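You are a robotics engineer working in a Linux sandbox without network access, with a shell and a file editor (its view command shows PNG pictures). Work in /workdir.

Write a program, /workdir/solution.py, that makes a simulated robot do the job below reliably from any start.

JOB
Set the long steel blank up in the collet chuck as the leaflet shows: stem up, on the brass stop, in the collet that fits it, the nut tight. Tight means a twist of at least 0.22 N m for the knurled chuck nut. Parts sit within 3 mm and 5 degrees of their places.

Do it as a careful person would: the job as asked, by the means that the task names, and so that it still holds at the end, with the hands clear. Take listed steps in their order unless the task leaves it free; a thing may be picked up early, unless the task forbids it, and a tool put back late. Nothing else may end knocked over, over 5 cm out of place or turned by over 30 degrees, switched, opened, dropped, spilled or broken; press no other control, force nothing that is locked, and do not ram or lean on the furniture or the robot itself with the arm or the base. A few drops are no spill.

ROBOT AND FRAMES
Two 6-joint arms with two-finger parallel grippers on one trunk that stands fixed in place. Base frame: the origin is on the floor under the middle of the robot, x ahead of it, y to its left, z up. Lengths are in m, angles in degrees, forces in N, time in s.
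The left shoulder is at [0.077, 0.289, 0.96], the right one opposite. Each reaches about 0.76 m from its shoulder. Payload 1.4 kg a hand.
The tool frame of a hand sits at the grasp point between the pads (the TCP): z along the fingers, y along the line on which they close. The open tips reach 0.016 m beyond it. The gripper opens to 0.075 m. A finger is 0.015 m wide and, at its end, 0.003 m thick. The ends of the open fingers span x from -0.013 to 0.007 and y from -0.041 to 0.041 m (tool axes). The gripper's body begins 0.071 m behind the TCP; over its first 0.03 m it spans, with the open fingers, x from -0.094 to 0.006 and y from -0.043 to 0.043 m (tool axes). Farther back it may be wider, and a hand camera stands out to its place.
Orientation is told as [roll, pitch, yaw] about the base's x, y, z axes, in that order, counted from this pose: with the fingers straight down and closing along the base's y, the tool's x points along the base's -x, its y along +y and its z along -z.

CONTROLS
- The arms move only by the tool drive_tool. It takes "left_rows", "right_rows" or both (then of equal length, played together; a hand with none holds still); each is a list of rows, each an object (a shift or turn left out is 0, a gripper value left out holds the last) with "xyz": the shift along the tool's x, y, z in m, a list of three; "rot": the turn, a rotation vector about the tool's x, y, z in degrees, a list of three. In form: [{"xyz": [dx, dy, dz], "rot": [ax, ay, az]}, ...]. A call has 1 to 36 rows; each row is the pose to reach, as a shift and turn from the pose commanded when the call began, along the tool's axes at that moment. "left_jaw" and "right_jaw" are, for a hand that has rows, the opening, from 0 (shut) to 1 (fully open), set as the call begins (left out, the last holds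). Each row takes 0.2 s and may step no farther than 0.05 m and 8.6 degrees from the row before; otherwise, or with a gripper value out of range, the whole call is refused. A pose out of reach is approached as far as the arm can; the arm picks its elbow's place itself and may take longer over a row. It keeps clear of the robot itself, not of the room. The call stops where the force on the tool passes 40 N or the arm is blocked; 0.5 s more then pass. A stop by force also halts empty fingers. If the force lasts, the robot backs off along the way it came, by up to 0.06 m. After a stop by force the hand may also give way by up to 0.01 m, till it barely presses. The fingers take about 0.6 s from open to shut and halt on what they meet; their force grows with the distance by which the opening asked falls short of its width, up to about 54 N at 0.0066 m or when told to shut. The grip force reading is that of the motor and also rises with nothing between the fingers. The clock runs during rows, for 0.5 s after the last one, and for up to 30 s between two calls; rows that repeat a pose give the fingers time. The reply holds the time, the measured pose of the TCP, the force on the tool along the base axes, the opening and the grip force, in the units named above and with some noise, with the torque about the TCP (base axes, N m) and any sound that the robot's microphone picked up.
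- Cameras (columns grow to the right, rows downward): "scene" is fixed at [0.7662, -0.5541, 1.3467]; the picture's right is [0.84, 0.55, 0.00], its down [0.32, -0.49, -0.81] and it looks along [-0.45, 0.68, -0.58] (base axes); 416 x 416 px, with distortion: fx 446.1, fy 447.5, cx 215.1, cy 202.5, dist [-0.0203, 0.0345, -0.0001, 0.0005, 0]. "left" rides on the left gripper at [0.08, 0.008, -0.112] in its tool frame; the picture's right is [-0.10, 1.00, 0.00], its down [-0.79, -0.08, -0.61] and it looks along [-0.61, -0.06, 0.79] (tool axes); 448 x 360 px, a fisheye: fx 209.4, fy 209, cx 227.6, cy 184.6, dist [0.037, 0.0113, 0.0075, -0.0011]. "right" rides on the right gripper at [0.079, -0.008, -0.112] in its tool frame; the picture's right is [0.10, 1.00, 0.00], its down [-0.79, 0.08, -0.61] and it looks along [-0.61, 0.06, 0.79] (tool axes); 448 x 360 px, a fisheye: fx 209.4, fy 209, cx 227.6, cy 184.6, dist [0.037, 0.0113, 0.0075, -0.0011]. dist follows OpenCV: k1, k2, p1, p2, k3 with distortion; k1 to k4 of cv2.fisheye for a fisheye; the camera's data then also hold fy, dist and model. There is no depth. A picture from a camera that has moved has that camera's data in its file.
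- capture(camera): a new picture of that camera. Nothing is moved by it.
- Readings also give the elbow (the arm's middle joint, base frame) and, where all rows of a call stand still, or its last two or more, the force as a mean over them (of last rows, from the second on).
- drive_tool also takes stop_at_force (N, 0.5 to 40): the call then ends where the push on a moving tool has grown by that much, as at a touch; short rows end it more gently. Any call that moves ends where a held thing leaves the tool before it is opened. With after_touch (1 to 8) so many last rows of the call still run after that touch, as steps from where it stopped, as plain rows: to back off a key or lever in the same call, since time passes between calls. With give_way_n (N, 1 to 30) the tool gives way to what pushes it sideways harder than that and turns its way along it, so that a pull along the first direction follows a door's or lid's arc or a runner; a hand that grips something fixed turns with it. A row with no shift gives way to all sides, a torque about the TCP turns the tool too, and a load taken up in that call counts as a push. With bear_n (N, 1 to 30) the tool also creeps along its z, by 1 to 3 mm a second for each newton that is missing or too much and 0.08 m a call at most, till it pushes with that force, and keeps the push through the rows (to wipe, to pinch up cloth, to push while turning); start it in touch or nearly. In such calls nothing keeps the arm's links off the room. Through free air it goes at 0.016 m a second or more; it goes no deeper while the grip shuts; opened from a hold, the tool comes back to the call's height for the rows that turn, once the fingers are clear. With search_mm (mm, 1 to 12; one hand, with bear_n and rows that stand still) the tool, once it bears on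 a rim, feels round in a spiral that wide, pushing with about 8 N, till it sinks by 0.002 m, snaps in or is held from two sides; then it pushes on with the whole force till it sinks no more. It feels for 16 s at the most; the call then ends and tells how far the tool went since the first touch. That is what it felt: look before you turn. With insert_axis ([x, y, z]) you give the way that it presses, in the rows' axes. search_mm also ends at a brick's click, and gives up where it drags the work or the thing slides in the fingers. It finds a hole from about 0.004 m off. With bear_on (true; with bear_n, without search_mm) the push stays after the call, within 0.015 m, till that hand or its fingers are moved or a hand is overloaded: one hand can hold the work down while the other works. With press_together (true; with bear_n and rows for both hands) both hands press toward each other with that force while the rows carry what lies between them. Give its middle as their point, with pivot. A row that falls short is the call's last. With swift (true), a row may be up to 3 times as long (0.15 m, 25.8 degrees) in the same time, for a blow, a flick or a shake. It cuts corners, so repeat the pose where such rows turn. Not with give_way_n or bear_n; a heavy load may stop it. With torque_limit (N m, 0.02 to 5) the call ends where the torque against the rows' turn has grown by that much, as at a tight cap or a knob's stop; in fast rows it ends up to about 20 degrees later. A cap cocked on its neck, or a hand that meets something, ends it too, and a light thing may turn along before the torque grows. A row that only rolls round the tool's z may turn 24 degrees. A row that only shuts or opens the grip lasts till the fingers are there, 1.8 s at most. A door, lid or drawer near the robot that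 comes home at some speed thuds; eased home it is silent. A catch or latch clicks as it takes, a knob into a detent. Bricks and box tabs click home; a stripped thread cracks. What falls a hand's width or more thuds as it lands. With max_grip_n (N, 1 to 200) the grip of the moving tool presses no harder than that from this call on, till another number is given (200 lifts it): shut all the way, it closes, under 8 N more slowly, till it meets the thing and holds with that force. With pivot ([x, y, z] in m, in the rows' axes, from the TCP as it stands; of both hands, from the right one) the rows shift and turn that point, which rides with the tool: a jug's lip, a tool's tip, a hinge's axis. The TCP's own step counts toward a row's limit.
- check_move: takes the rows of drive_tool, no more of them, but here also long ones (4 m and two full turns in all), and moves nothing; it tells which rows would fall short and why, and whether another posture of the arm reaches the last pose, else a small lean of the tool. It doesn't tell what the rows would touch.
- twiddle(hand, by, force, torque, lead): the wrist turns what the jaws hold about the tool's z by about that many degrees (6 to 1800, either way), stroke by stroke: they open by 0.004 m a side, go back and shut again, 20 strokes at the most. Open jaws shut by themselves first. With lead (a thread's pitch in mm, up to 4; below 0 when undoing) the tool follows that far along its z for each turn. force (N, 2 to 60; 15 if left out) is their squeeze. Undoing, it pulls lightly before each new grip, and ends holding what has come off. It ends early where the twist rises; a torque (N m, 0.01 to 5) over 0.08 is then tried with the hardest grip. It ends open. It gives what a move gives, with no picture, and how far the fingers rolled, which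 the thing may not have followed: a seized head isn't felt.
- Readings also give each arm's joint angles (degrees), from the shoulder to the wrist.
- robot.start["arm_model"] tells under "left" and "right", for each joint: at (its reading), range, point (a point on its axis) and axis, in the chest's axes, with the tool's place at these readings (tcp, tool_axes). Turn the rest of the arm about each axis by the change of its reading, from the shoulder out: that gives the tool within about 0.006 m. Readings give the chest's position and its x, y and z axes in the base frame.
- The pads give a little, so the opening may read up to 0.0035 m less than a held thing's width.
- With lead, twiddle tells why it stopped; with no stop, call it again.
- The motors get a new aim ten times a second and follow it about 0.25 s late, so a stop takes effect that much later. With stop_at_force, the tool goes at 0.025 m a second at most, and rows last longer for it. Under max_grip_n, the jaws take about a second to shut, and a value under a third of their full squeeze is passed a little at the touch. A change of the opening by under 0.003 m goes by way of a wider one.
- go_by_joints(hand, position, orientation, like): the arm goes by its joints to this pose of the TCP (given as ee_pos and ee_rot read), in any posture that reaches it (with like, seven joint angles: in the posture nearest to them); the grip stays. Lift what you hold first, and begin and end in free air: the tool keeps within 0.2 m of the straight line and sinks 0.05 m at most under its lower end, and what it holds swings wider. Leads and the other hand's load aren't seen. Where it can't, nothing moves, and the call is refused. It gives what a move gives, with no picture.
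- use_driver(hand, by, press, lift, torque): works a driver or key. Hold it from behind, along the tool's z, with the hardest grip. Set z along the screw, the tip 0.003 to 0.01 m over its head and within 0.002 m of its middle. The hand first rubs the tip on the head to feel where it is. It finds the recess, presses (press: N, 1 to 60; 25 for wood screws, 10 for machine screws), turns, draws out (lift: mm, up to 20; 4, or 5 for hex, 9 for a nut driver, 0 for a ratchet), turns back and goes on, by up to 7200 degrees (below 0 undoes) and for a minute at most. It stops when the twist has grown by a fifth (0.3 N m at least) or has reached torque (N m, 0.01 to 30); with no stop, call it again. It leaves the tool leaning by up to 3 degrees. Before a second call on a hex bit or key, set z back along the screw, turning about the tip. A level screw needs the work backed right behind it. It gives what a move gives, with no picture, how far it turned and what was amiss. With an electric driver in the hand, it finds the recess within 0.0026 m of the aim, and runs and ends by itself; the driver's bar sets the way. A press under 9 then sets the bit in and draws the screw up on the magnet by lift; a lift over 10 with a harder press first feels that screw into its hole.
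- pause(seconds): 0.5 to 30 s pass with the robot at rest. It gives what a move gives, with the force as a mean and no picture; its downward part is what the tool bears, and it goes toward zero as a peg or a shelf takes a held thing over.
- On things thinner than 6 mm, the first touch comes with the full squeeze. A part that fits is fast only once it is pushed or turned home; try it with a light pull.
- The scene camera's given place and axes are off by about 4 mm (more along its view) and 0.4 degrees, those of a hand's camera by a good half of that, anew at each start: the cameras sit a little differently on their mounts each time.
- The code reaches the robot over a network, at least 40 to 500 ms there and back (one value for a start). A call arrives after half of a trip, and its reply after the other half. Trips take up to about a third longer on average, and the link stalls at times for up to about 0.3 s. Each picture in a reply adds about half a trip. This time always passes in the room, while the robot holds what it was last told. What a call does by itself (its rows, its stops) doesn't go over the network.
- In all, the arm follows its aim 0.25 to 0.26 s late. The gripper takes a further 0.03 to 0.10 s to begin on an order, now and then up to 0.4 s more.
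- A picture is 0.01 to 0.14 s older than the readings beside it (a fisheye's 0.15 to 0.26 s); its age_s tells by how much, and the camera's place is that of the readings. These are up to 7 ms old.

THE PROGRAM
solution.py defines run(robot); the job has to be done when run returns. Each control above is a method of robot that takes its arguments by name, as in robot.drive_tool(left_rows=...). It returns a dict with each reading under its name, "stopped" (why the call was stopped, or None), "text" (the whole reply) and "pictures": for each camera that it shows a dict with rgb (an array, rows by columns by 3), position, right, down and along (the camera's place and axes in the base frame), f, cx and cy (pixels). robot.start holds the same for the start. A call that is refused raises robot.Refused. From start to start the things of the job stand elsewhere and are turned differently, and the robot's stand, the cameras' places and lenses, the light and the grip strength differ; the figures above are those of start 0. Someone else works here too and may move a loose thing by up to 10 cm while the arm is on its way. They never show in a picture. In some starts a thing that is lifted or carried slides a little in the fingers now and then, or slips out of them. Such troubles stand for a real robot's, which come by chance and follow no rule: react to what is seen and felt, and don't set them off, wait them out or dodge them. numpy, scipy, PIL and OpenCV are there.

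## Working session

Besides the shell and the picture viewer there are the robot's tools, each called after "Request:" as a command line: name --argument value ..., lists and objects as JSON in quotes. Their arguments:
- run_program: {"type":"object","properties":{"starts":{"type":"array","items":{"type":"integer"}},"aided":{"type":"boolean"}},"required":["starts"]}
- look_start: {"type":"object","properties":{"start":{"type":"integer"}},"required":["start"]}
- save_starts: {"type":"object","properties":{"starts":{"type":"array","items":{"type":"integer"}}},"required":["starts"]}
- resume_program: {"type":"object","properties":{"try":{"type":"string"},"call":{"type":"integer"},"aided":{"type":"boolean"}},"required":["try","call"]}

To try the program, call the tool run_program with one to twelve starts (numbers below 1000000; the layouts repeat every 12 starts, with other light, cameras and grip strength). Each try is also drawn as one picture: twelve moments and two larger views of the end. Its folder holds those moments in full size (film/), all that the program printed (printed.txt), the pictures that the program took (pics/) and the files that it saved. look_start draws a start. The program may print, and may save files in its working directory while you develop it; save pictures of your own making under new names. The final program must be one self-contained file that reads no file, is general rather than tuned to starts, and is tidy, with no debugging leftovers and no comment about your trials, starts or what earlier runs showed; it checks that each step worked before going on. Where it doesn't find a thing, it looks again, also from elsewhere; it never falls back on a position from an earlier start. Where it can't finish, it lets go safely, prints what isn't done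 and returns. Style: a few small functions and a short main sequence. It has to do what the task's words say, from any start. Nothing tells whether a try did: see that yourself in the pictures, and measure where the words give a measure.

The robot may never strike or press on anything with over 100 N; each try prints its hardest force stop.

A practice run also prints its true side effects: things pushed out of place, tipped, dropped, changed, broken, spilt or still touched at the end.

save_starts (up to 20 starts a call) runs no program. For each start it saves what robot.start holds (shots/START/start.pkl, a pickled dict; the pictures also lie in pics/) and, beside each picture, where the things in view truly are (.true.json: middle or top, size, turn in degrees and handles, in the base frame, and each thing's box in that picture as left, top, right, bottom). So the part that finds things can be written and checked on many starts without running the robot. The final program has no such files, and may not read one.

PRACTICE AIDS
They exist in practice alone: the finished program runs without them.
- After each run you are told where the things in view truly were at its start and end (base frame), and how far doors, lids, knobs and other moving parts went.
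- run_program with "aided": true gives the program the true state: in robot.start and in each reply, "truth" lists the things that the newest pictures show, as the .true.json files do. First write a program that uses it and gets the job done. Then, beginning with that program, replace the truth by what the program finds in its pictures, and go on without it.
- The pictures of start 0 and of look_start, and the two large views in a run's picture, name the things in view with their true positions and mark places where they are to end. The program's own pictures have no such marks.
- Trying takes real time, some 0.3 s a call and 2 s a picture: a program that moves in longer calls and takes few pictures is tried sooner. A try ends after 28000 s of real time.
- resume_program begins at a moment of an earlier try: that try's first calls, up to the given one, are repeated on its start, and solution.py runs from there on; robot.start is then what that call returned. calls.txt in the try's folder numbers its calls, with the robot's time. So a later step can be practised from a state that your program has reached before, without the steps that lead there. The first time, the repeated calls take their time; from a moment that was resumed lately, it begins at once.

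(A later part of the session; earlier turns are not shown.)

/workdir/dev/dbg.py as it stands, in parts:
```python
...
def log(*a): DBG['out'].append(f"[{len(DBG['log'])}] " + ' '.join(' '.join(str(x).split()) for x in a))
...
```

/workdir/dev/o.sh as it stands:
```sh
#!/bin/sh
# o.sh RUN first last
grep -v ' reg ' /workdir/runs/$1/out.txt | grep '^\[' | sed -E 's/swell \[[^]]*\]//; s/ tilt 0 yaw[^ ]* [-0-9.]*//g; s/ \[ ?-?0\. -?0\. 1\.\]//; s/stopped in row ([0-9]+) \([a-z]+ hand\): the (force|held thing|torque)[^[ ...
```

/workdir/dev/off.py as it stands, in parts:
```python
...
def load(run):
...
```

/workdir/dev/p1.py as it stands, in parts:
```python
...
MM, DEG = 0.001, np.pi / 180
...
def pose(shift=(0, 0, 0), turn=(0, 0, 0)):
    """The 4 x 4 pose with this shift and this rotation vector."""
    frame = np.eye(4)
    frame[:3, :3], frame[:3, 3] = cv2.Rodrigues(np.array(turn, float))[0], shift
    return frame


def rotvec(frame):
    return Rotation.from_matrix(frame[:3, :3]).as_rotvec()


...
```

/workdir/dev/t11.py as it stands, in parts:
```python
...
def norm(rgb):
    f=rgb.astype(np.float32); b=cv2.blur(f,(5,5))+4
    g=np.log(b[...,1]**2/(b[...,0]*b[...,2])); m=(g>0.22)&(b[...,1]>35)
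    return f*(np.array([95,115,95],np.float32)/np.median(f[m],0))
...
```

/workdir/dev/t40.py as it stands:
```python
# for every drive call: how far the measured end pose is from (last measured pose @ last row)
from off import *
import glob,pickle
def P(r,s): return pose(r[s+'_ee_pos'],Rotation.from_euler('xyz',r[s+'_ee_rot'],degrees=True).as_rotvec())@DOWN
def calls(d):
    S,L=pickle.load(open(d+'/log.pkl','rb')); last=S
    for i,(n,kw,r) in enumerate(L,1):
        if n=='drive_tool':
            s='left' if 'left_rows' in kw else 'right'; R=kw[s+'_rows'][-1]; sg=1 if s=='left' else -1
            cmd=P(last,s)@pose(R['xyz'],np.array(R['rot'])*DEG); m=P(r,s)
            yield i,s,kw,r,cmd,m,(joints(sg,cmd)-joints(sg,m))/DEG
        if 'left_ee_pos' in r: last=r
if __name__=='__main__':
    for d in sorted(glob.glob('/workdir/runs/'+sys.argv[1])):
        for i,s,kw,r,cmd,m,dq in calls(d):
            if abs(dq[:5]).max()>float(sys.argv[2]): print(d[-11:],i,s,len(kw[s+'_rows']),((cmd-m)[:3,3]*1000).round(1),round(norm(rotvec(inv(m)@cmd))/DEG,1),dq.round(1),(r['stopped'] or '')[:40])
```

```bash
cd /workdir/dev; cat > t43.py <<'E'
# does the commanded pose persist?
from t40 import *
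for d in sorted(glob.glob('/workdir/runs/'+sys.argv[1])):
    acc={}; out=[]
    for i,s,kw,r,cmd,m,dq in calls(d):
        R=kw[s+'_rows'][-1]; step=pose(R['xyz'],np.array(R['rot'])*DEG)
        acc[s]=acc[s]@step if s in acc else cmd
        dist=lambda a,b:f"{norm((a-b)[:3,3])*1000:.1f}/{norm(rotvec(inv(a)@b))/DEG:.1f}"
        out.append(f"{i}{s[0]}{'j' if s+'_jaw' in kw else ''}{'f' if 'stop_at_force' in kw else ''}{'!' if r['stopped'] else ''} {dist(acc[s],m)} ({dist(cmd,m)})")
        if r['stopped']: del acc[s]
    print(d[-11:],'; '.join(out[int(sys.argv[2]):int(sys.argv[3])]))
E
python3 t43.py 027_start26 0 100; python3 t43.py 027_start34 0 50
```

```text
027_start26 1l 1.1/0.3 (1.1/0.3); 2l 0.7/0.1 (0.9/0.4); 3r 0.6/0.2 (0.6/0.2); 4r 0.6/0.4 (0.3/0.5); 6lj 1.7/0.2 (1.5/0.2); 7l 0.7/0.3 (1.8/0.2); 10lj 1.8/0.4 (1.1/0.3); 13lj 1.3/0.2 (0.9/0.4); 16lj 1.2/0.4 (1.3/0.5); 19lj 0.9/0.4 (1.7/0.6); 20l 1.3/0.3 (1.6/0.2); 23lj 0.9/0.5 (0.3/0.4); 24l 0.2/0.3 (0.8/0.3); 27lj 1.2/0.5 (0.9/0.4); 30lj 1.6/0.5 (2.5/0.8); 31l 1.4/0.3 (3.0/0.7); 34l 1.2/0.4 (2.1/0.4); 35l 1.0/0.4 (1.7/0.2); 36rj 0.5/0.3 (1.4/0.5); 37r 1.4/0.2 (1.7/0.2); 38r 0.9/0.4 (1.1/0.2); 41rj 0.6/0.5 (1.0/0.8); 44rj 1.2/0.4 (1.7/0.9); 47rj 1.2/0.5 (1.3/0.5); 48r 1.0/0.6 (0.6/0.4); 51rj 1.7/0.4 (2.3/0.5); 52r 0.4/0.4 (1.9/0.2); 55rj 0.9/0.2 (1.4/0.3); 58rj 1.4/0.5 (1.1/0.7); 61rj 1.0/0.1 (0.6/0.5); 64r 2.3/0.4 (1.9/0.3); 67rf 1.0/0.2 (1.5/0.2); 70rf 1.6/0.3 (1.1/0.3); 73rj 1.3/0.2 (1.2/0.1); 74r 0.9/0.2 (1.5/0.1); 75r 1.0/0.4 (1.2/0.5); 76r 1.2/0.3 (1.1/0.2); 79rf 1.0/0.4 (1.1/0.3); 82rf 1.2/0.3 (0.9/0.0); 85rf 1.0/0.4 (2.1/0.2); 86rj 1.0/0.4 (0.0/0.0); 87r 1.0/0.3 (2.0/0.1); 88rj 0.5/0.2 (1.3/0.5); 89r 1.3/0.2 (1.3/0.2); 90r 1.2/0.4 (0.7/0.3); 93rj 1.8/0.2 (0.8/0.4); 96r 1.7/0.3 (0.8/0.1); 99rf 1.6/0.3 (0.4/0.3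); 102rf 2.2/0.2 (0.8/0.4); 105rj 1.6/0.2 (0.5/0.1); 106r 0.7/0.2 (1.8/0.2); 107r 1.1/0.4 (0.4/0.5); 108r 1.5/0.5 (1.2/0.3); 111rf 1.5/0.4 (0.5/0.4); 114rf 0.9/0.5 (2.1/0.3); 117rf 1.1/0.4 (2.0/0.4); 120rf 1.1/0.5 (1.8/0.4); 123rf 1.3/0.4 (2.1/0.3); 124rj 0.8/0.3 (0.8/0.3); 125r 1.0/0.4 (1.6/0.2); 126rj 0.5/0.2 (0.7/0.2); 127r 0.3/0.4 (0.5/0.3); 130r 1.3/0.2 (2.7/0.6); 131r 0.7/0.1 (1.7/0.2); 132lj 1.6/0.2 (2.1/0.4); 133l 1.6/0.3 (1.4/0.2); 134l 1.1/0.3 (2.4/0.3); 137l 1.7/0.3 (0.9/0.3); 140lf 0.9/0.3 (1.5/0.3); 143lf 1.2/0.3 (1.3/0.2); 146lf 2.5/0.3 (3.8/0.3); 149lf 0.7/0.3 (3.4/0.4); 152lj 1.8/0.3 (2.5/0.5); 153l 3.1/0.3 (1.5/0.0); 154l 3.2/0.4 (1.1/0.2); 155l 1.3/0.5 (2.2/0.2); 158lf 2.2/0.4 (0.9/0.1); 161lf 2.2/0.2 (0.9/0.2); 164lf 1.8/0.4 (1.4/0.3); 165lj 1.0/0.2 (0.8/0.2); 166l 1.4/0.3 (2.1/0.4); 167lj 0.5/0.3 (1.8/0.4); 170lj 1.1/0.1 (0.4/0.2); 171l 1.2/0.1 (0.3/0.2); 174l 1.3/0.3 (0.5/0.2); 177lf 0.8/0.5 (0.8/0.2); 180lf 1.1/0.2 (0.5/0.3); 183lf 0.8/0.2 (0.5/0.0); 186lj 1.0/0.2 (1.5/0.2); 187l 3.1/0.1 (2.9/0.2); 188l 2.1/0.4 (1.9/0.4); 189l 1.3/0.2 (2.4/0.2); 192lf 0.8/0.6 (0.8/0.6); 195lf 1.2/0.6 (0.5/0.0); 198lf 0.9/0.6 (0.5/0.1); 199lj 0.6/0.4 (0.4/0.2); 200l 1.5/0.4 (1.1/0.2); 201lj 0.5/0.6 (1.0/0.6); 202l 1.3/0.1 (1.4/0.7); 205lj 0.5/0.3 (0.9/0.3)
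027_start34 1l 1.0/0.4 (1.0/0.4); 2l 0.9/0.3 (0.5/0.4); 3r 1.2/0.4 (1.2/0.4); 5lj 1.0/0.3 (1.4/0.4); 6l 1.5/0.2 (1.1/0.2); 9lj 1.4/0.5 (1.0/0.4); 12lj 1.9/0.2 (0.7/0.6); 15lj 1.1/0.1 (0.8/0.3); 18lj 0.9/0.4 (2.2/0.3); 19l 1.1/0.3 (1.9/0.1); 22lj 0.7/0.3 (1.3/0.3); 23l 1.0/0.3 (1.1/0.3); 26lj 1.3/0.3 (1.1/0.2); 29lj 1.3/0.2 (0.5/0.4); 30l 0.8/0.3 (1.3/0.2); 33lj 1.6/0.3 (2.8/0.6); 36l 1.9/0.1 (3.1/0.3); 39lf 1.8/0.4 (0.5/0.4); 42lf 0.8/0.2 (1.1/0.4); 45lj 0.6/0.2 (0.3/0.1); 46l 2.1/0.3 (2.6/0.2); 47l 1.8/0.3 (3.1/0.5); 48l 1.4/0.3 (1.3/0.3); 51lf 0.9/0.3 (1.7/0.1); 54lf 0.8/0.4 (1.6/0.4); 57lf 0.7/0.3 (0.3/0.1); 60lf 1.4/0.3 (1.6/0.1); 61lj 0.4/0.1 (1.6/0.3); 62l 1.4/0.2 (1.5/0.1); 63lj 0.9/0.3 (1.2/0.2); 64l 1.5/0.4 (2.3/0.2); 67lj 0.5/0.2 (0.9/0.6); 68l 1.0/0.3 (0.6/0.2); 71l 2.1/0.1 (1.8/0.1); 74lf 1.1/0.3 (1.3/0.4); 77lf 1.1/0.1 (0.6/0.3); 80lj 1.1/0.2 (0.5/0.1); 81l 1.3/0.1 (2.0/0.2); 82l 1.8/0.5 (2.7/0.5); 85lf 1.2/0.3 (1.1/0.2); 88lf 2.2/0.4 (1.3/0.1); 89lj 1.4/0.3 (1.2/0.2); 90l 1.1/0.2 (1.9/0.3); 91lj 1.0/0.2 (1.4/0.2); 92l 0.6/0.6 (0.9/0.5); 95lj 0.7/0.4 (1.2/0.7); 96l 0.9/0.1 (0.6/0.3); 99l 1.8/0.2 (0.6/0.2); 102lf 1.0/0.2 (0.7/0.1); 105lf 1.3/0.4 (1.0/0.2)
```

```bash
cd /workdir/dev; cat > t43.py <<'E'
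# does the commanded pose persist?
from t40 import *
for d in sorted(glob.glob('/workdir/runs/'+sys.argv[1])):
    if not os.path.exists(d+'/log.pkl'): continue
    acc={}; out=[]; n=0
    for i,s,kw,r,cmd,m,dq in calls(d):
        R=kw[s+'_rows'][-1]; step=pose(R['xyz'],np.array(R['rot'])*DEG)
        acc[s]=acc[s]@step if s in acc else cmd
        dist=lambda a,b:(norm((a-b)[:3,3])*1000,norm(rotvec(inv(a)@b))/DEG)
        f=lambda x:f"{x[0]:.1f}/{x[1]:.1f}"
        oor=any('out of reach' in k for k in r); a=dist(acc[s],m)
        big=(a[0]>5 or a[1]>1.5) and not r['stopped']
        if big or n: out.append(f"{i}{s[0]}{'j' if s+'_jaw' in kw else ''}{'f' if 'stop_at_force' in kw else ''}{'!' if r['stopped'] else ''}{'R' if oor else ''} {f(a)} ({f(dist(cmd,m))})")
        n=n+1 if big else 0
        if r['stopped'] or oor or n>5: del acc[s]; n=0; out+=['|'] if out and out[-1]!='|' else []
    print(d[-11:],' '.join(out)[:int(sys.argv[2])])
E
python3 t43.py '027_start2[5-9]' 700; python3 - <<'E'
import glob,pickle,collections,re
C=collections.Counter()
for d in sorted(glob.glob('/workdir/runs/02*')):
    try: S,L=pickle.load(open(d+'/log.pkl','rb'))
    except: continue
    for i,(n,kw,r) in enumerate(L):
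        for k in r:
            if not k.startswith(('left_','right_','chest')) and k not in('stopped','text','clock','truth','pictures','fits','est','seen'):
                C[re.sub(r'\d+','N',k)[:80]]+=1
                if 'reach' in k or 'clear' in k: print(d[-11:],i+1,k[:28],str(r[k])[:110])
print(C)
E
```

```text
027_start25 171r 5.5/0.9 (1.5/0.4) 172lj 2.0/0.2 (1.1/0.1) | 258l 0.2/1.7 (0.2/1.7) 259l 0.5/3.1 (0.3/1.4) 260l 0.6/3.4 (0.3/0.4) 261l 0.5/4.3 (0.2/1.0) 262lj 1.3/1.2 (1.4/3.1)
027_start26 256l 0.4/1.7 (0.4/1.7) 257l 0.6/3.2 (0.3/1.5) 258l 0.8/3.8 (0.5/0.6) 259l 0.6/4.2 (0.4/0.4) 260lj 1.2/1.4 (0.6/2.8) 266l 6.3/1.0 (0.9/0.4) 267l 7.3/1.2 (0.4/0.3)
027_start27 150r 5.5/0.6 (4.9/0.2) 151r 3.0/0.6 (2.2/0.2) 265l 2.2/1.8 (1.0/2.1) 266lj 1.0/0.5 (1.5/1.6) | 272l 0.8/1.5 (0.8/1.5) 273l 0.9/2.2 (0.2/0.7) 274l 1.0/2.8 (0.2/0.6) 275l 0.9/3.0 (0.4/0.2) 276l 0.8/3.3 (0.2/0.3) 277l 1.1/3.4 (0.5/0.1) | 278lj 1.5/2.3 (1.5/2.3) 279l 1.5/2.8 (2.7/0.6) 282lj 2.0/2.9 (1.7/0.2) 283l 11.5/2.9 (1.3/0.2) 284l 21.8/2.6 (2.1/0.3) 285l 22.8/2.6 (1.5/0.1) |
027_start28 246l 0.4/1.8 (0.4/1.8) 247l 0.6/3.3 (0.4/1.5) 248l 0.8/3.9 (0.2/0.6) 249l 0.7/4.2 (0.2/0.3) 250lj 1.4/1.1 (1.5/3.1) 256l 5.0/1.1 (2.7/0.1) 257l 6.3/0.9 (0.6/0.3)
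027_start29 242l 0.4/1.8 (0.4/1.8) 243l 0.9/3.2 (0.5/1.4) 244l 1.0/4.1 (0.2/0.9) 245l 1.1/4.3 (0.3/0.2) 246l 1.1/4.5 (0.4/0.3) 247lj 1.8/1.5 (1.4/3.0) | 253l 5.7/0.5 (1.8/0.3) 254l 5.5/0.6 (1.0/0.2)
022_start18 363 left hand out of reach, appr row 16 (row 16: the arm would meet the robot's body; short by 0.004 m and 4.0 degrees)
022_start18 364 left hand out of reach, appr row 1 (row 1: the arm would meet the robot's body; short by 0.005 m and 5.0 degrees)
022_start18 367 left hand out of reach, appr row 4 (row 4: the arm would meet the robot's body; short by 0.006 m and 3.0 degrees)
022_start18 368 left hand out of reach, appr row 1 (row 1: the arm would meet the robot's body; short by 0.006 m and 7.0 degrees)
022_start18 371 left hand out of reach, appr row 8 (row 8: joint 4 at its end (1 is at the shoulder); short by 0.004 m and 2.0 degrees)
022_start18 374 left hand out of reach, appr row 1 (row 1: joint 4 at its end (1 is at the shoulder); short by 0.014 m and 7.0 degrees)
022_start18 378 left hand out of reach, appr row 5 (row 5: joint 4 at its end (1 is at the shoulder); short by 0.008 m and 1.0 degrees)
022_start18 381 left hand out of reach, appr row 1 (row 1: joint 4 at its end (1 is at the shoulder); short by 0.031 m and 6.0 degrees)
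022_start18 384 left hand out of reach, appr row 1 (row 1: joint 4 at its end (1 is at the shoulder); short by 0.034 m and 2.0 degrees)
022_start18 387 left hand out of reach, appr row 1 (row 1: joint 4 at its end (1 is at the shoulder); short by 0.039 m and 2.0 degrees)
022_start18 390 left hand out of reach, appr row 1 (row 1: joint 4 at its end (1 is at the shoulder); short by 0.034 m and 2.0 degrees)
022_start18 393 left hand out of reach, appr row 1 (row 1: joint 4 at its end (1 is at the shoulder); short by 0.036 m and 2.0 degrees)
022_start18 394 left hand out of reach, appr row 1 (row 1: joint 4 at its end (1 is at the shoulder); short by 0.035 m and 2.0 degrees)
/023_start6 12 every row is in reach 
/023_start6 23 every row is in reach 
/023_start6 24 every row is in reach 
/023_start6 42 every row is in reach 
/023_start6 43 every row is in reach 
/023_start6 44 every row is in reach 
/023_start6 52 every row is in reach 
/023_start6 92 every row is in reach 
/023_start6 103 every row is in reach 
/023_start6 104 every row is in reach 
027_start33 363 right hand out of reach, app row 6 (row 6: joint 4 at its end (1 is at the shoulder); short by 0.021 m and 0.0 degrees)
027_start33 368 right hand out of reach, app row 1 (row 1: joint 4 at its end (1 is at the shoulder); short by 0.026 m and 7.0 degrees)
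027_start33 371 right hand out of reach, app row 1 (row 1: joint 4 at its end (1 is at the shoulder); short by 0.022 m and 6.0 degrees)
027_start33 374 right hand out of reach, app row 1 (row 1: the arm can't take that pose from this posture; short by 0.033 m and 1.0 degrees)
027_start33 377 right hand out of reach, app row 1 (row 1: the arm can't take that pose from this posture; short by 0.034 m and 1.0 degrees)
027_start33 380 right hand out of reach, app row 1 (row 1: the arm can't take that pose from this posture; short by 0.035 m and 1.0 degrees)
027_start33 383 right hand out of reach, app row 1 (row 1: the arm can't take that pose from this posture; short by 0.036 m and 1.0 degrees)
027_start33 386 right hand out of reach, app row 1 (row 1: the arm can't take that pose from this posture; short by 0.035 m and 1.0 degrees)
027_start33 389 right hand out of reach, app row 1 (row 1: the arm can't take that pose from this posture; short by 0.038 m and 1.0 degrees)
027_start33 390 right hand out of reach, app row 1 (row 1: the arm can't take that pose from this posture; short by 0.035 m and 1.0 degrees)
027_start33 391 right hand out of reach, app row 3 (row 3: the arm can't take that pose from this posture; short by 0.016 m and 0.0 degrees)
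027_start33 394 right hand out of reach, app row 1 (row 1: the arm can't take that pose from this posture; short by 0.028 m and 6.0 degrees)
027_start33 397 right hand out of reach, app row 1 (row 1: the arm can't take that pose from this posture; short by 0.024 m and 6.0 degrees)
027_start33 400 right hand out of reach, app row 1 (row 1: the arm can't take that pose from this posture; short by 0.043 m and 2.0 degrees)
027_start33 403 right hand out of reach, app row 1 (row 1: the arm can't take that pose from this posture; short by 0.039 m and 2.0 degrees)
027_start33 406 right hand out of reach, app row 1 (row 1: the arm can't take that pose from this posture; short by 0.039 m and 2.0 degrees)
027_start33 409 right hand out of reach, app row 1 (row 1: the arm can't take that pose from this posture; short by 0.041 m and 2.0 degrees)
027_start33 412 right hand out of reach, app row 1 (row 1: the arm can't take that pose from this posture; short by 0.04 m and 2.0 degrees)
027_start33 415 right hand out of reach, app row 1 (row 1: the arm can't take that pose from this posture; short by 0.04 m and 2.0 degrees)
027_start33 416 right hand out of reach, app row 1 (row 1: the arm can't take that pose from this posture; short by 0.046 m and 2.0 degrees)
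027_start33 420 right hand out of reach, app row 1 (row 1: the arm can't take that pose from this posture; short by 0.008 m and 1.0 degrees)
027_start33 423 right hand out of reach, app row 1 (row 1: the arm can't take that pose from this posture; short by 0.036 m and 6.0 degrees)
027_start33 426 right hand out of reach, app row 1 (row 1: the arm can't take that pose from this posture; short by 0.039 m and 2.0 degrees)
027_start33 429 right hand out of reach, app row 1 (row 1: the arm can't take that pose from this posture; short by 0.039 m and 2.0 degrees)
027_start33 432 right hand out of reach, app row 1 (row 1: the arm can't take that pose from this posture; short by 0.041 m and 2.0 degrees)
027_start33 435 right hand out of reach, app row 1 (row 1: the arm can't take that pose from this posture; short by 0.04 m and 2.0 degrees)
027_start33 438 right hand out of reach, app row 1 (row 1: the arm can't take that pose from this posture; short by 0.039 m and 2.0 degrees)
027_start33 441 right hand out of reach, app row 1 (row 1: the arm can't take that pose from this posture; short by 0.041 m and 2.0 degrees)
027_start33 442 right hand out of reach, app row 1 (row 1: the arm can't take that pose from this posture; short by 0.036 m and 2.0 degrees)
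027_start33 446 right hand out of reach, app row 1 (row 1: the arm can't take that pose from this posture; short by 0.026 m and 3.0 degrees)
027_start33 449 right hand out of reach, app row 1 (row 1: the arm can't take that pose from this posture; short by 0.038 m and 5.0 degrees)
027_start33 452 right hand out of reach, app row 1 (row 1: the arm can't take that pose from this posture; short by 0.04 m and 1.0 degrees)
027_start33 455 right hand out of reach, app row 1 (row 1: the arm can't take that pose from this posture; short by 0.042 m and 1.0 degrees)
027_start33 458 right hand out of reach, app row 1 (row 1: the arm can't take that pose from this posture; short by 0.042 m and 1.0 degrees)
027_start33 461 right hand out of reach, app row 1 (row 1: the arm can't take that pose from this posture; short by 0.045 m and 1.0 degrees)
027_start33 464 right hand out of reach, app row 1 (row 1: the arm can't take that pose from this posture; short by 0.038 m and 1.0 degrees)
027_start33 467 right hand out of reach, app row 1 (row 1: the arm can't take that pose from this posture; short by 0.042 m and 1.0 degrees)
027_start33 468 right hand out of reach, app row 1 (row 1: the arm can't take that pose from this posture; short by 0.044 m and 1.0 degrees)
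027_start33 469 right hand out of reach, app row 1 (row 1: the arm can't take that pose from this posture; short by 0.018 m and 0.0 degrees)
Counter({"left joints allow a turn about the tool's z of": 5137, 'taken': 3790, "right joints allow a turn about the tool's z of": 2117, 'left hand would fall short': 90, 'heard': 51, 'stopped in row N (left hand)': 48, 'right hand out of reach, approached as far as the arm can': 39, 'left hand out of reach, approached as far as the arm can': 13, 'stops so far': 11, 'stopped in row N (right hand)': 10, 'every row is in reach': 10})
```

```bash
cd /workdir/dev; sh o.sh 027_start30 84 235 | grep 'miss\|held\|width\|!\|insert\|SLID\|plan\|truth\|seated' | cut -c1-150 | grep -v '^\[\(9[0-9]\|10[0-9]\|1[89][0-9]\)\] miss'; sh o.sh 027_start25 140 170 | grep 'miss\|held\|width\|!\|insert\|SLID\|plan\|truth\|seated' | cut -c1-150;  sh o.sh 027_start28 130 160 | grep 'miss\|held\|width\|!\|insert\|SLID\|plan\|truth\|seated' | cut -c1-150
```

```text
[84] held collet err [0.3 1.3 0.8] tilt 0.2 1 foot [ 0.4 -0.4 98.8]
[87] held collet err [ 0.1 1.6 -0. ] tilt 0.1 1 foot [ 0.1 0.9 82. ]
[87] miss [-0.16 -0.91 0.01]
[88] insert False [-1.21 0.75 54.69] [ 0.5 0.5 -0.3]
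[90] truth stop:[360. 327. 755.] collet:[360. 327. 788.] blank:[573. 371. 772.] nut:[266. 356. 733.]
[93] seated? collet 1.2
[93] plan blank left 0 [0.5 0.5] [ 3.52 67.78 43.19 66.7 -0.71 -80.01] roll 0 spare 18 
[108] width 11.1
[113] held blank err [ 0.8 1.3 -0.1] tilt 0.3 0 foot [ 2.8 -0.6 107.4]
[116] SLID
[116] held blank err [ 0.8 2. -1.5] tilt 2.9 1 foot [-3.4 0.5 91.1]
[116] miss [ 3.35 -0.47 0.92]
[119] SLID
[119] held blank err [-1.2 1.3 -1.9] tilt 6.5 1 foot [-3. 0.9 90.8]
[119] miss [ 3.03 -0.96 1.15]
[122] held blank err [-0.6 1.4 -2.3] tilt 6.6 1 foot [-0.5 1.1 91.5]
[122] miss [ 0.48 -1.08 0.53]
[125] held blank err [-0.3 1.5 -2.6] tilt 6.0 1 foot [ 1.3 0.1 92.1]
[125] miss [-1.27 -0.14 -0.14]
[128] held blank err [-1. 1.4 -3. ] tilt 7.1 1 foot [-1.2 -0. 91.8]
[128] miss [ 1.22 -0.03 0.19]
[129] ! drive_tool STOP(6 force) 
[129] insert True [-1.19 -0.4 83.57] [-1.3 -0.2 0.7]
[132] held blank err [-0.5 1.6 -2.5] tilt 0.6 8 foot [ -0.1 0.2 106. ]
[135] held blank err [-0.5 1.7 -3.1] tilt 0.2 7 foot [-0.7 0. 91.4]
[135] miss [ 0.64 -0.02 0.62]
[138] held blank err [-0.7 1.8 -3.3] tilt 0.1 7 foot [ 0.3 0.1 91.2]
[138] miss [-0.29 -0.16 0.78]
[139] ! drive_tool STOP(6 force) 
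[139] insert True [ 0.78 -0.19 82.85] [-0.8 0.4 0.8]
[142] held blank err [-0.4 1.9 -2.8] tilt 0.2 7 foot [ -0.1 0.2 105.7]
[145] held blank err [-0.8 1.8 -2.9] tilt 1.2 7 foot [-3.6 0.2 91.6]
[145] miss [ 1.09 -0.22 0.4 ]
[148] SLID
[148] held blank err [-1.1 1.9 -3.7] tilt 3.0 7 foot [-4.2 0.3 90.9]
[148] miss [ 1.71 -0.31 1.1 ]
[151] held blank err [-1.3 1.7 -4. ] tilt 3.7 7 foot [-3. 0.1 91.6]
[151] miss [ 0.45 -0.15 0.41]
[152] ! drive_tool STOP(7 force) 
[152] insert True [-3.27 -0.29 81.53] [-0.7 0.5 1.7]
[155] held blank err [-0.5 2.3 -3.8] tilt 0.4 10 foot [ 0.8 -0.3 105.7]
[158] held blank err [-0.6 2.5 -4.4] tilt 0.5 10 foot [ 1.8 -0.2 91.1]
[158] miss [0.72 0.18 0.93]
[161] held blank err [-0.7 1.7 -3.5] tilt 0.5 10 foot [ 2.7 0.1 92. ]
[161] miss [-0.23 -0.07 0.04]
[162] ! drive_tool STOP(7 force) 
[162] insert True [ 4.21 0.18 81.8 ] [-1.2 0.3 1.7]
[169] truth stop:[360. 327. 755.] collet:[360. 327. 788.] blank:[380. 460. 726.] tilt 90 yaw 119.0 nut:[266. 356. 733.]
[180] plan blank left -45 [4.4 1.17] [ 27.4 31.41 153.78 -52.98 0.65 4.19] roll 0 spare 18 
[197] width 10.7
[203] held blank err [ 1.2 2.2 -0.6] tilt 0.5 1 foot [ 0.6 -0.7 104.9]
[206] held blank err [ 1. 1.6 -0.1] tilt 0.8 1 foot [-0.4 -0.4 92.4]
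[206] miss [ 0.42 0.45 -0.38]
[209] held blank err [ 0.8 0.6 -0.2] tilt 0.7 1 foot [ 0.1 -0.5 91.3]
[209] miss [-0.16 0.51 0.75]
[210] insert False [ 0.62 -0.35 54.43] [ 0.1 -0.2 0.3]
[212] truth stop:[360. 327. 755.] collet:[360. 328. 788.] blank:[360. 328. 812.] nut:[266. 356. 733.]
[217] seated? blank -1.0
[217] plan nut left 0 [0.66 0.66] [ 29.03 17.37 150.77 10. -0.44 84.27] roll 0 spare 18 
[224] miss [-0.65 -1.45 0.29]
[230] miss [0.7 1.21 1.02]
[233] miss [0.07 0.63 0.58]
[234] width 41.099999999999994
[141] miss [-1.56 1.02 -0.49]
[144] miss [0.87 0.92 1.68]
[147] miss [ 0.58 -0.48 0.35]
[148] width 11.0
[153] held blank err [0.2 0.4 0.4] tilt 0.2 0 foot [ -0.6 1.6 105.9]
[156] held blank err [0. 0.1 1.2] tilt 0.4 0 foot [ 0.1 0.1 91.7]
[156] miss [-0.09 -0.07 0.26]
[157] ! drive_tool STOP(5 force) 
[157] insert True [-0.73 -0.68 81.59] [ 0.6 0.4 -2.1]
[160] held blank err [-0.3 0.3 0.8] tilt 0.5 1 foot [ 1. 0.8 106.3]
[163] held blank err [-0.2 0.5 0.6] tilt 0.2 0 foot [-0.3 -0.3 93.1]
[163] miss [ 0.3 0.29 -1.15]
[164] insert False [-0.41 -0.4 53.16] [-0.1 0.1 0.4]
[166] truth stop:[395. 9. 755.] collet:[396. 9. 788.] blank:[396. 9. 812.] nut:[577. 71. 733.]
[169] seated? blank -0.1
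[169] plan nut left 25 [1.73 0.06] [-22.64 74.31 41.09 43.53 -2.8 -7.46] roll 0 spare 18 
[130] width 10.9
[134] held blank err [-0. -1.5 1.4] tilt 1.0 0 foot [ -1.7 -3.8 103.9]
[137] held blank err [-0.7 -1.2 0.7] tilt 0.6 1 foot [ 3.8 -0.1 96.3]
[137] miss [-3.81 0.1 -4.25]
[140] SLID
[140] held blank err [-1.3 -1.8 1.3] tilt 2.7 1 foot [-3.5 -4.3 88.9]
[140] miss [3.53 4.34 3.12]
[143] held blank err [-1.5 -2.4 1.3] tilt 2.1 2 foot [-0.4 0.3 93.8]
[143] miss [ 0.44 -0.32 -1.8 ]
[144] ! drive_tool STOP(6 force) 
[144] insert True [ 0.95 1.68 86.64] [-3.7 -3.7 -0.2]
[147] held blank err [-0.3 -1.3 1.8] tilt 0.9 3 foot [ -0.8 1.2 105.3]
[150] held blank err [-0. -1.5 0.5] tilt 0.5 2 foot [-1.3 -0.8 92. ]
[150] miss [ 1.25 0.76 -0.02]
[153] SLID
[153] held blank err [-0.7 -1.3 1.1] tilt 1.6 2 foot [ 1.2 1.5 91.7]
[153] miss [-1.22 -1.49 0.34]
[156] held blank err [-0.9 -1.6 0.9] tilt 1.5 2 foot [-0.1 0.2 89.4]
[156] miss [ 0.1 -0.17 2.55]
[157] insert False [-0.66 -0.98 54.93] [0.5 0.7 0.1]
[159] truth stop:[486. 127. 755.] collet:[486. 127. 788.] blank:[487. 127. 812.] nut:[433. 183. 738.] tilt 16 yaw 116.0
```

```bash
cd /workdir/dev; cat fits.py; sh o.sh 027_start30 108 128 | grep 'fit ' | cut -c1-150
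```

```text
# montage of the fits of a run: fits.py RUN [first [last [half-size [cols [step]]]]]
from off import *
a=[int(x) for x in sys.argv[2:]]; lo,hi,h,cols,st=a+[0,9999,50,6,1][len(a):]
b,V,L=load(sys.argv[1]); tiles=[]; c=None
for v in V:
    if not lo<=v.i<=hi or v.arm is None: continue
    F=v.r.get('fits',[])
    if F: c=F[-1][4]
    elif c is None and lo==0: continue
    elif 'est' in v.r: restore(b,v); c=v.pixels(b.chuck(.08),v.r['est']['hand']@v.r['est']['mount'])
    else: continue
    t=zoom(v,np.clip(c,0,440),h,h,min(8,950/h/cols),pts=[F[-1][2],F[-1][3]] if F else [],gain=1.3); cv2.putText(t,f"{v.i}"+(f" {F[-1][5]:.2f}" if F else ''),(2,14),0,.5,(0,255,255)); tiles.append(t)
mont(tiles[::st],'/workdir/v/m.png',cols,1)
[113] fit blank 0.7 mid [348. 322.6 869.8] d [ 0.3 0. 0.2 -0.1 0.5]  blank:[362. 326. 870.]
[113] fit blank 0.72 mid [347.9 322.6 869.9] d [ 0.2 0. 0.3 -0.1 0.4]  blank:[362. 326. 870.]
[116] fit blank 0.67 mid [343.9 323.3 853.5] d [-0.3 0.2 -0.4 0.1 3.4]  blank:[358. 326. 855.] tilt 1 yaw 43.0
[116] fit blank 0.57 mid [344.7 323.2 854.3] d [ 0.2 0.1 0.3 -0.1 0.4]  blank:[358. 326. 855.] tilt 1 yaw 43.0
[119] fit blank 0.63 mid [346.9 323.7 853.1] d [-0.4 0.1 -1.1 0.2 3.8]  blank:[363. 327. 855.] tilt 1 yaw 43.0
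[119] fit blank 0.52 mid [348.5 323.5 854.3] d [ 0.6 -0.1 0.2 -0.1 -1. ]  blank:[363. 327. 855.] tilt 1 yaw 43.0
[122] fit blank 0.63 mid [349.1 323.8 852.5] d [-0. 0. -1.4 0.1 3.3]  blank:[365. 327. 856.] tilt 1 yaw 43.0
[122] fit blank 0.56 mid [349.5 323.8 853.7] d [-0. 0. -0.2 0. 0.1]  blank:[365. 327. 856.] tilt 1 yaw 43.0
[125] fit blank 0.61 mid [349.6 323.1 852.7] d [-0.3 0.2 -1.9 0.2 4.8]  blank:[366. 326. 857.] tilt 1 yaw 43.0
[125] fit blank 0.55 mid [350.8 322.9 854.4] d [ 0.1 -0. -0.1 -0.1 -0.4]  blank:[366. 326. 857.] tilt 1 yaw 43.0
[128] fit blank 0.58 mid [348.8 323. 853.2] d [-0.3 0.2 -1. 0.2 3. ]  blank:[365. 326. 857.] tilt 1 yaw 43.0
[128] fit blank 0.56 mid [349.2 322.8 854. ] d [-0.2 0. -0.2 -0. 0.5]  blank:[365. 326. 857.] tilt 1 yaw 43.0
```

```bash
cd /workdir/dev; python3 fits.py 027_start30 113 128 60 3
```

```text
(no output)
```

View /workdir/v/m.png

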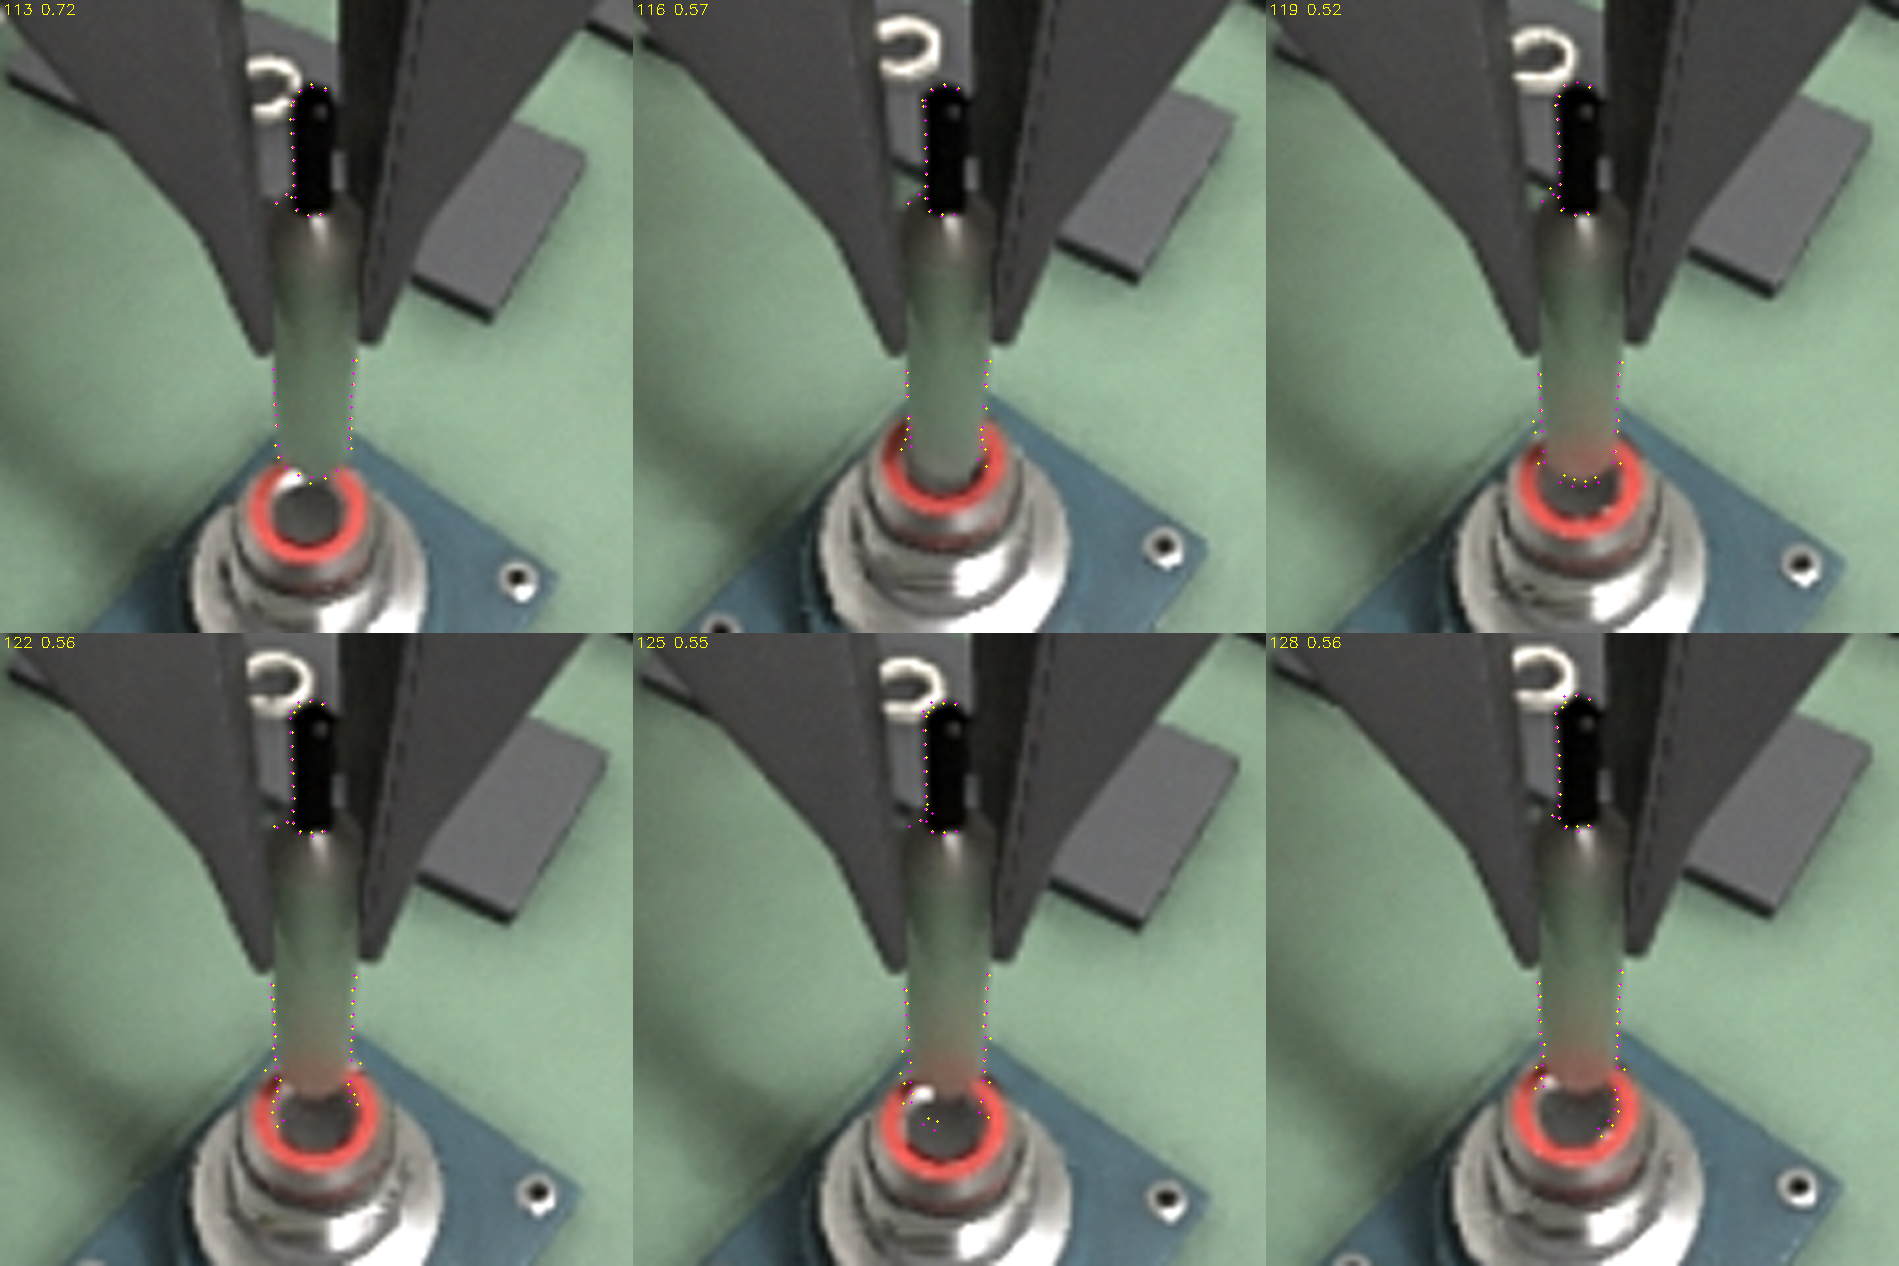

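```bash
cd /workdir/runs; for d in 01[6-9]* 02*; do [ -f $d/out.txt ] && awk -v d=$d '/ fit /{a=b; b=$0} /SLID/{s=a; sub(/.* d /,"",s); sub(/ swell.*/,"",s); split(a,A," "); split(b,B," "); getline; h=$0; sub(/ foot.*/,"",h); print d, A[4], B[4], s, h}' $d/out.txt; done | sed 's/held //' | awk '{print}' > /tmp/slid.txt; wc -l /tmp/slid.txt; awk 'NR%1==0' /tmp/slid.txt | cut -c1-130 | tail -62; cat 01[6-9]*/out.txt 02*/out.txt | grep -c ' held '
```

```text
29 /tmp/slid.txt
019_start0 0.66 0.67 [ 0.7 0.1 -0.2 -0.2 -1.7] [134] blank err [-5.9 1. -0.2] tilt 8.3 1
019_start3 0.77 0.74 [ 0.7 0.1 -0.4 -0.3 -1.6] [141] blank err [-6.1 0.8 -0.9] tilt 8.2 1
019_start9 0.48 0.61 [-0.1 0.2 -0.5 0.1 5.8] [108] blank err [-6.7 1.4 -1.5] tilt 8.3 2
020_start2 0.74 0.63 [-0.1 -0. -0.1 0. -2.3] [162] nut err [ 0.2 0.8 -0.5] tilt 1.2 2
020_start6 0.95 0.86 [-0.2 0. -0.9 0. -0.2] [57] stop err [ 0.7 1.1 -1.1] tilt 0.2 1
020_start7 0.79 0.72 [-0. -0.1 -0.2 0. -2.1] [172] nut err [-0.5 0.6 -0.6] tilt 2.1 1
022_start12 0.8 0.72 [ 0.6 -0.1 -0.2 0. -3.9] [251] nut err [ 0.5 0.8 -0.1] tilt 2.6 1
022_start16 0.78 0.71 [ 1. 0.7 0.6 -9.7 0.1] [85] stop err [1.5 2.4 0.8] tilt 6.3 1
022_start16 0.71 0.62 [ 0.1 -0. -0.3 -0. -2.3] [218] nut err [0.5 0.2 0.5] tilt 1.5 1
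026_start16 0.69 0.56 [-0.7 -0.3 0.6 -0.1 2.7] [101] stop err [0.6 0.9 0. ] tilt 2.6 180
026_start17 0.86 0.67 [ 0.5 1.2 0.6 -4.4 0. ] [114] stop err [-1.1 2.8 -1. ] tilt 8.6 179
026_start20 0.7 0.76 [ 0.2 1.4 1.3 -11.3 0.3] [126] stop err [-0.4 3. -1.9] tilt 8.8 1
026_start24 0.83 0.76 [-1.1 -1.4 1. 0.4 0.3] [178] stop err [-0.1 1.9 -1.7] tilt 8.2 1
027_start26 0.83 0.75 [-0.1 0. 0.2 0. 0.7] [78] stop err [ 1.1 -0.4 0.6] tilt 1.0 0
027_start26 0.82 0.74 [ 1.6 -0.1 0.5 -0. -2.9] [191] nut err [-0.2 0.6 0.5] tilt 3.0 0
027_start27 0.8 0.5 [ 1.7 -0. 2.2 -0. 3.5] [85] stop err [-0.1 -0.2 -0.6] tilt 3.5 0
027_start28 0.8 0.73 [-0.9 -0.1 -0.2 -0.1 3. ] [140] blank err [-1.3 -1.8 1.3] tilt 2.7 1
027_start28 0.87 0.78 [ 0.4 0. 0.2 0. -2.7] [153] blank err [-0.7 -1.3 1.1] tilt 1.6 2
027_start29 0.91 0.83 [-0. -0.2 0.2 -0. 1.1] [81] stop err [ 0.5 -0.6 0.1] tilt 0.9 1
027_start30 0.67 0.57 [-0.3 0.2 -0.4 0.1 3.4] [116] blank err [ 0.8 2. -1.5] tilt 2.9 1
027_start30 0.63 0.52 [-0.4 0.1 -1.1 0.2 3.8] [119] blank err [-1.2 1.3 -1.9] tilt 6.5 1
027_start30 0.64 0.56 [-0.3 0.1 -1.1 0.2 2.9] [148] blank err [-1.1 1.9 -3.7] tilt 3.0 7
027_start31 0.75 0.67 [-0.4 0.1 0. -0.1 -2.4] [211] nut err [-0.5 -0.4 1.1] tilt 1.0 2
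027_start32 0.74 0.64 [ 1. -0. -0.5 0.1 2.4] [114] collet err [ 0.6 1. -0.7] tilt 2.2 0
027_start33 0.4 0.35 [ 0.8 -0. 3. 0. -2.3] [445] collet err [ 5. -5.7 -4. ] tilt 14.6 62
027_start34 0.95 0.86 [ 0.1 0. 0.6 -0. 0.2] [56] stop err [-0.5 -0.2 0.6] tilt 0.3 0
027_start34 0.75 0.67 [ 0.7 0. -0.8 -0.1 1.6] [189] nut err [ 0.8 0.7 -0.1] tilt 1.6 0
027_start35 0.85 0.77 [-0.8 0.1 1.2 0. 2.3] [174] blank err [ 3. 1.1 -1.3] tilt 2.4 1
027_start36 0.57 0.32 [ -0.4 -0.2 -15.7 0.1 -0.9] [145] blank err [-1.2 -2.4 2.3] tilt 1.4 1
620
```

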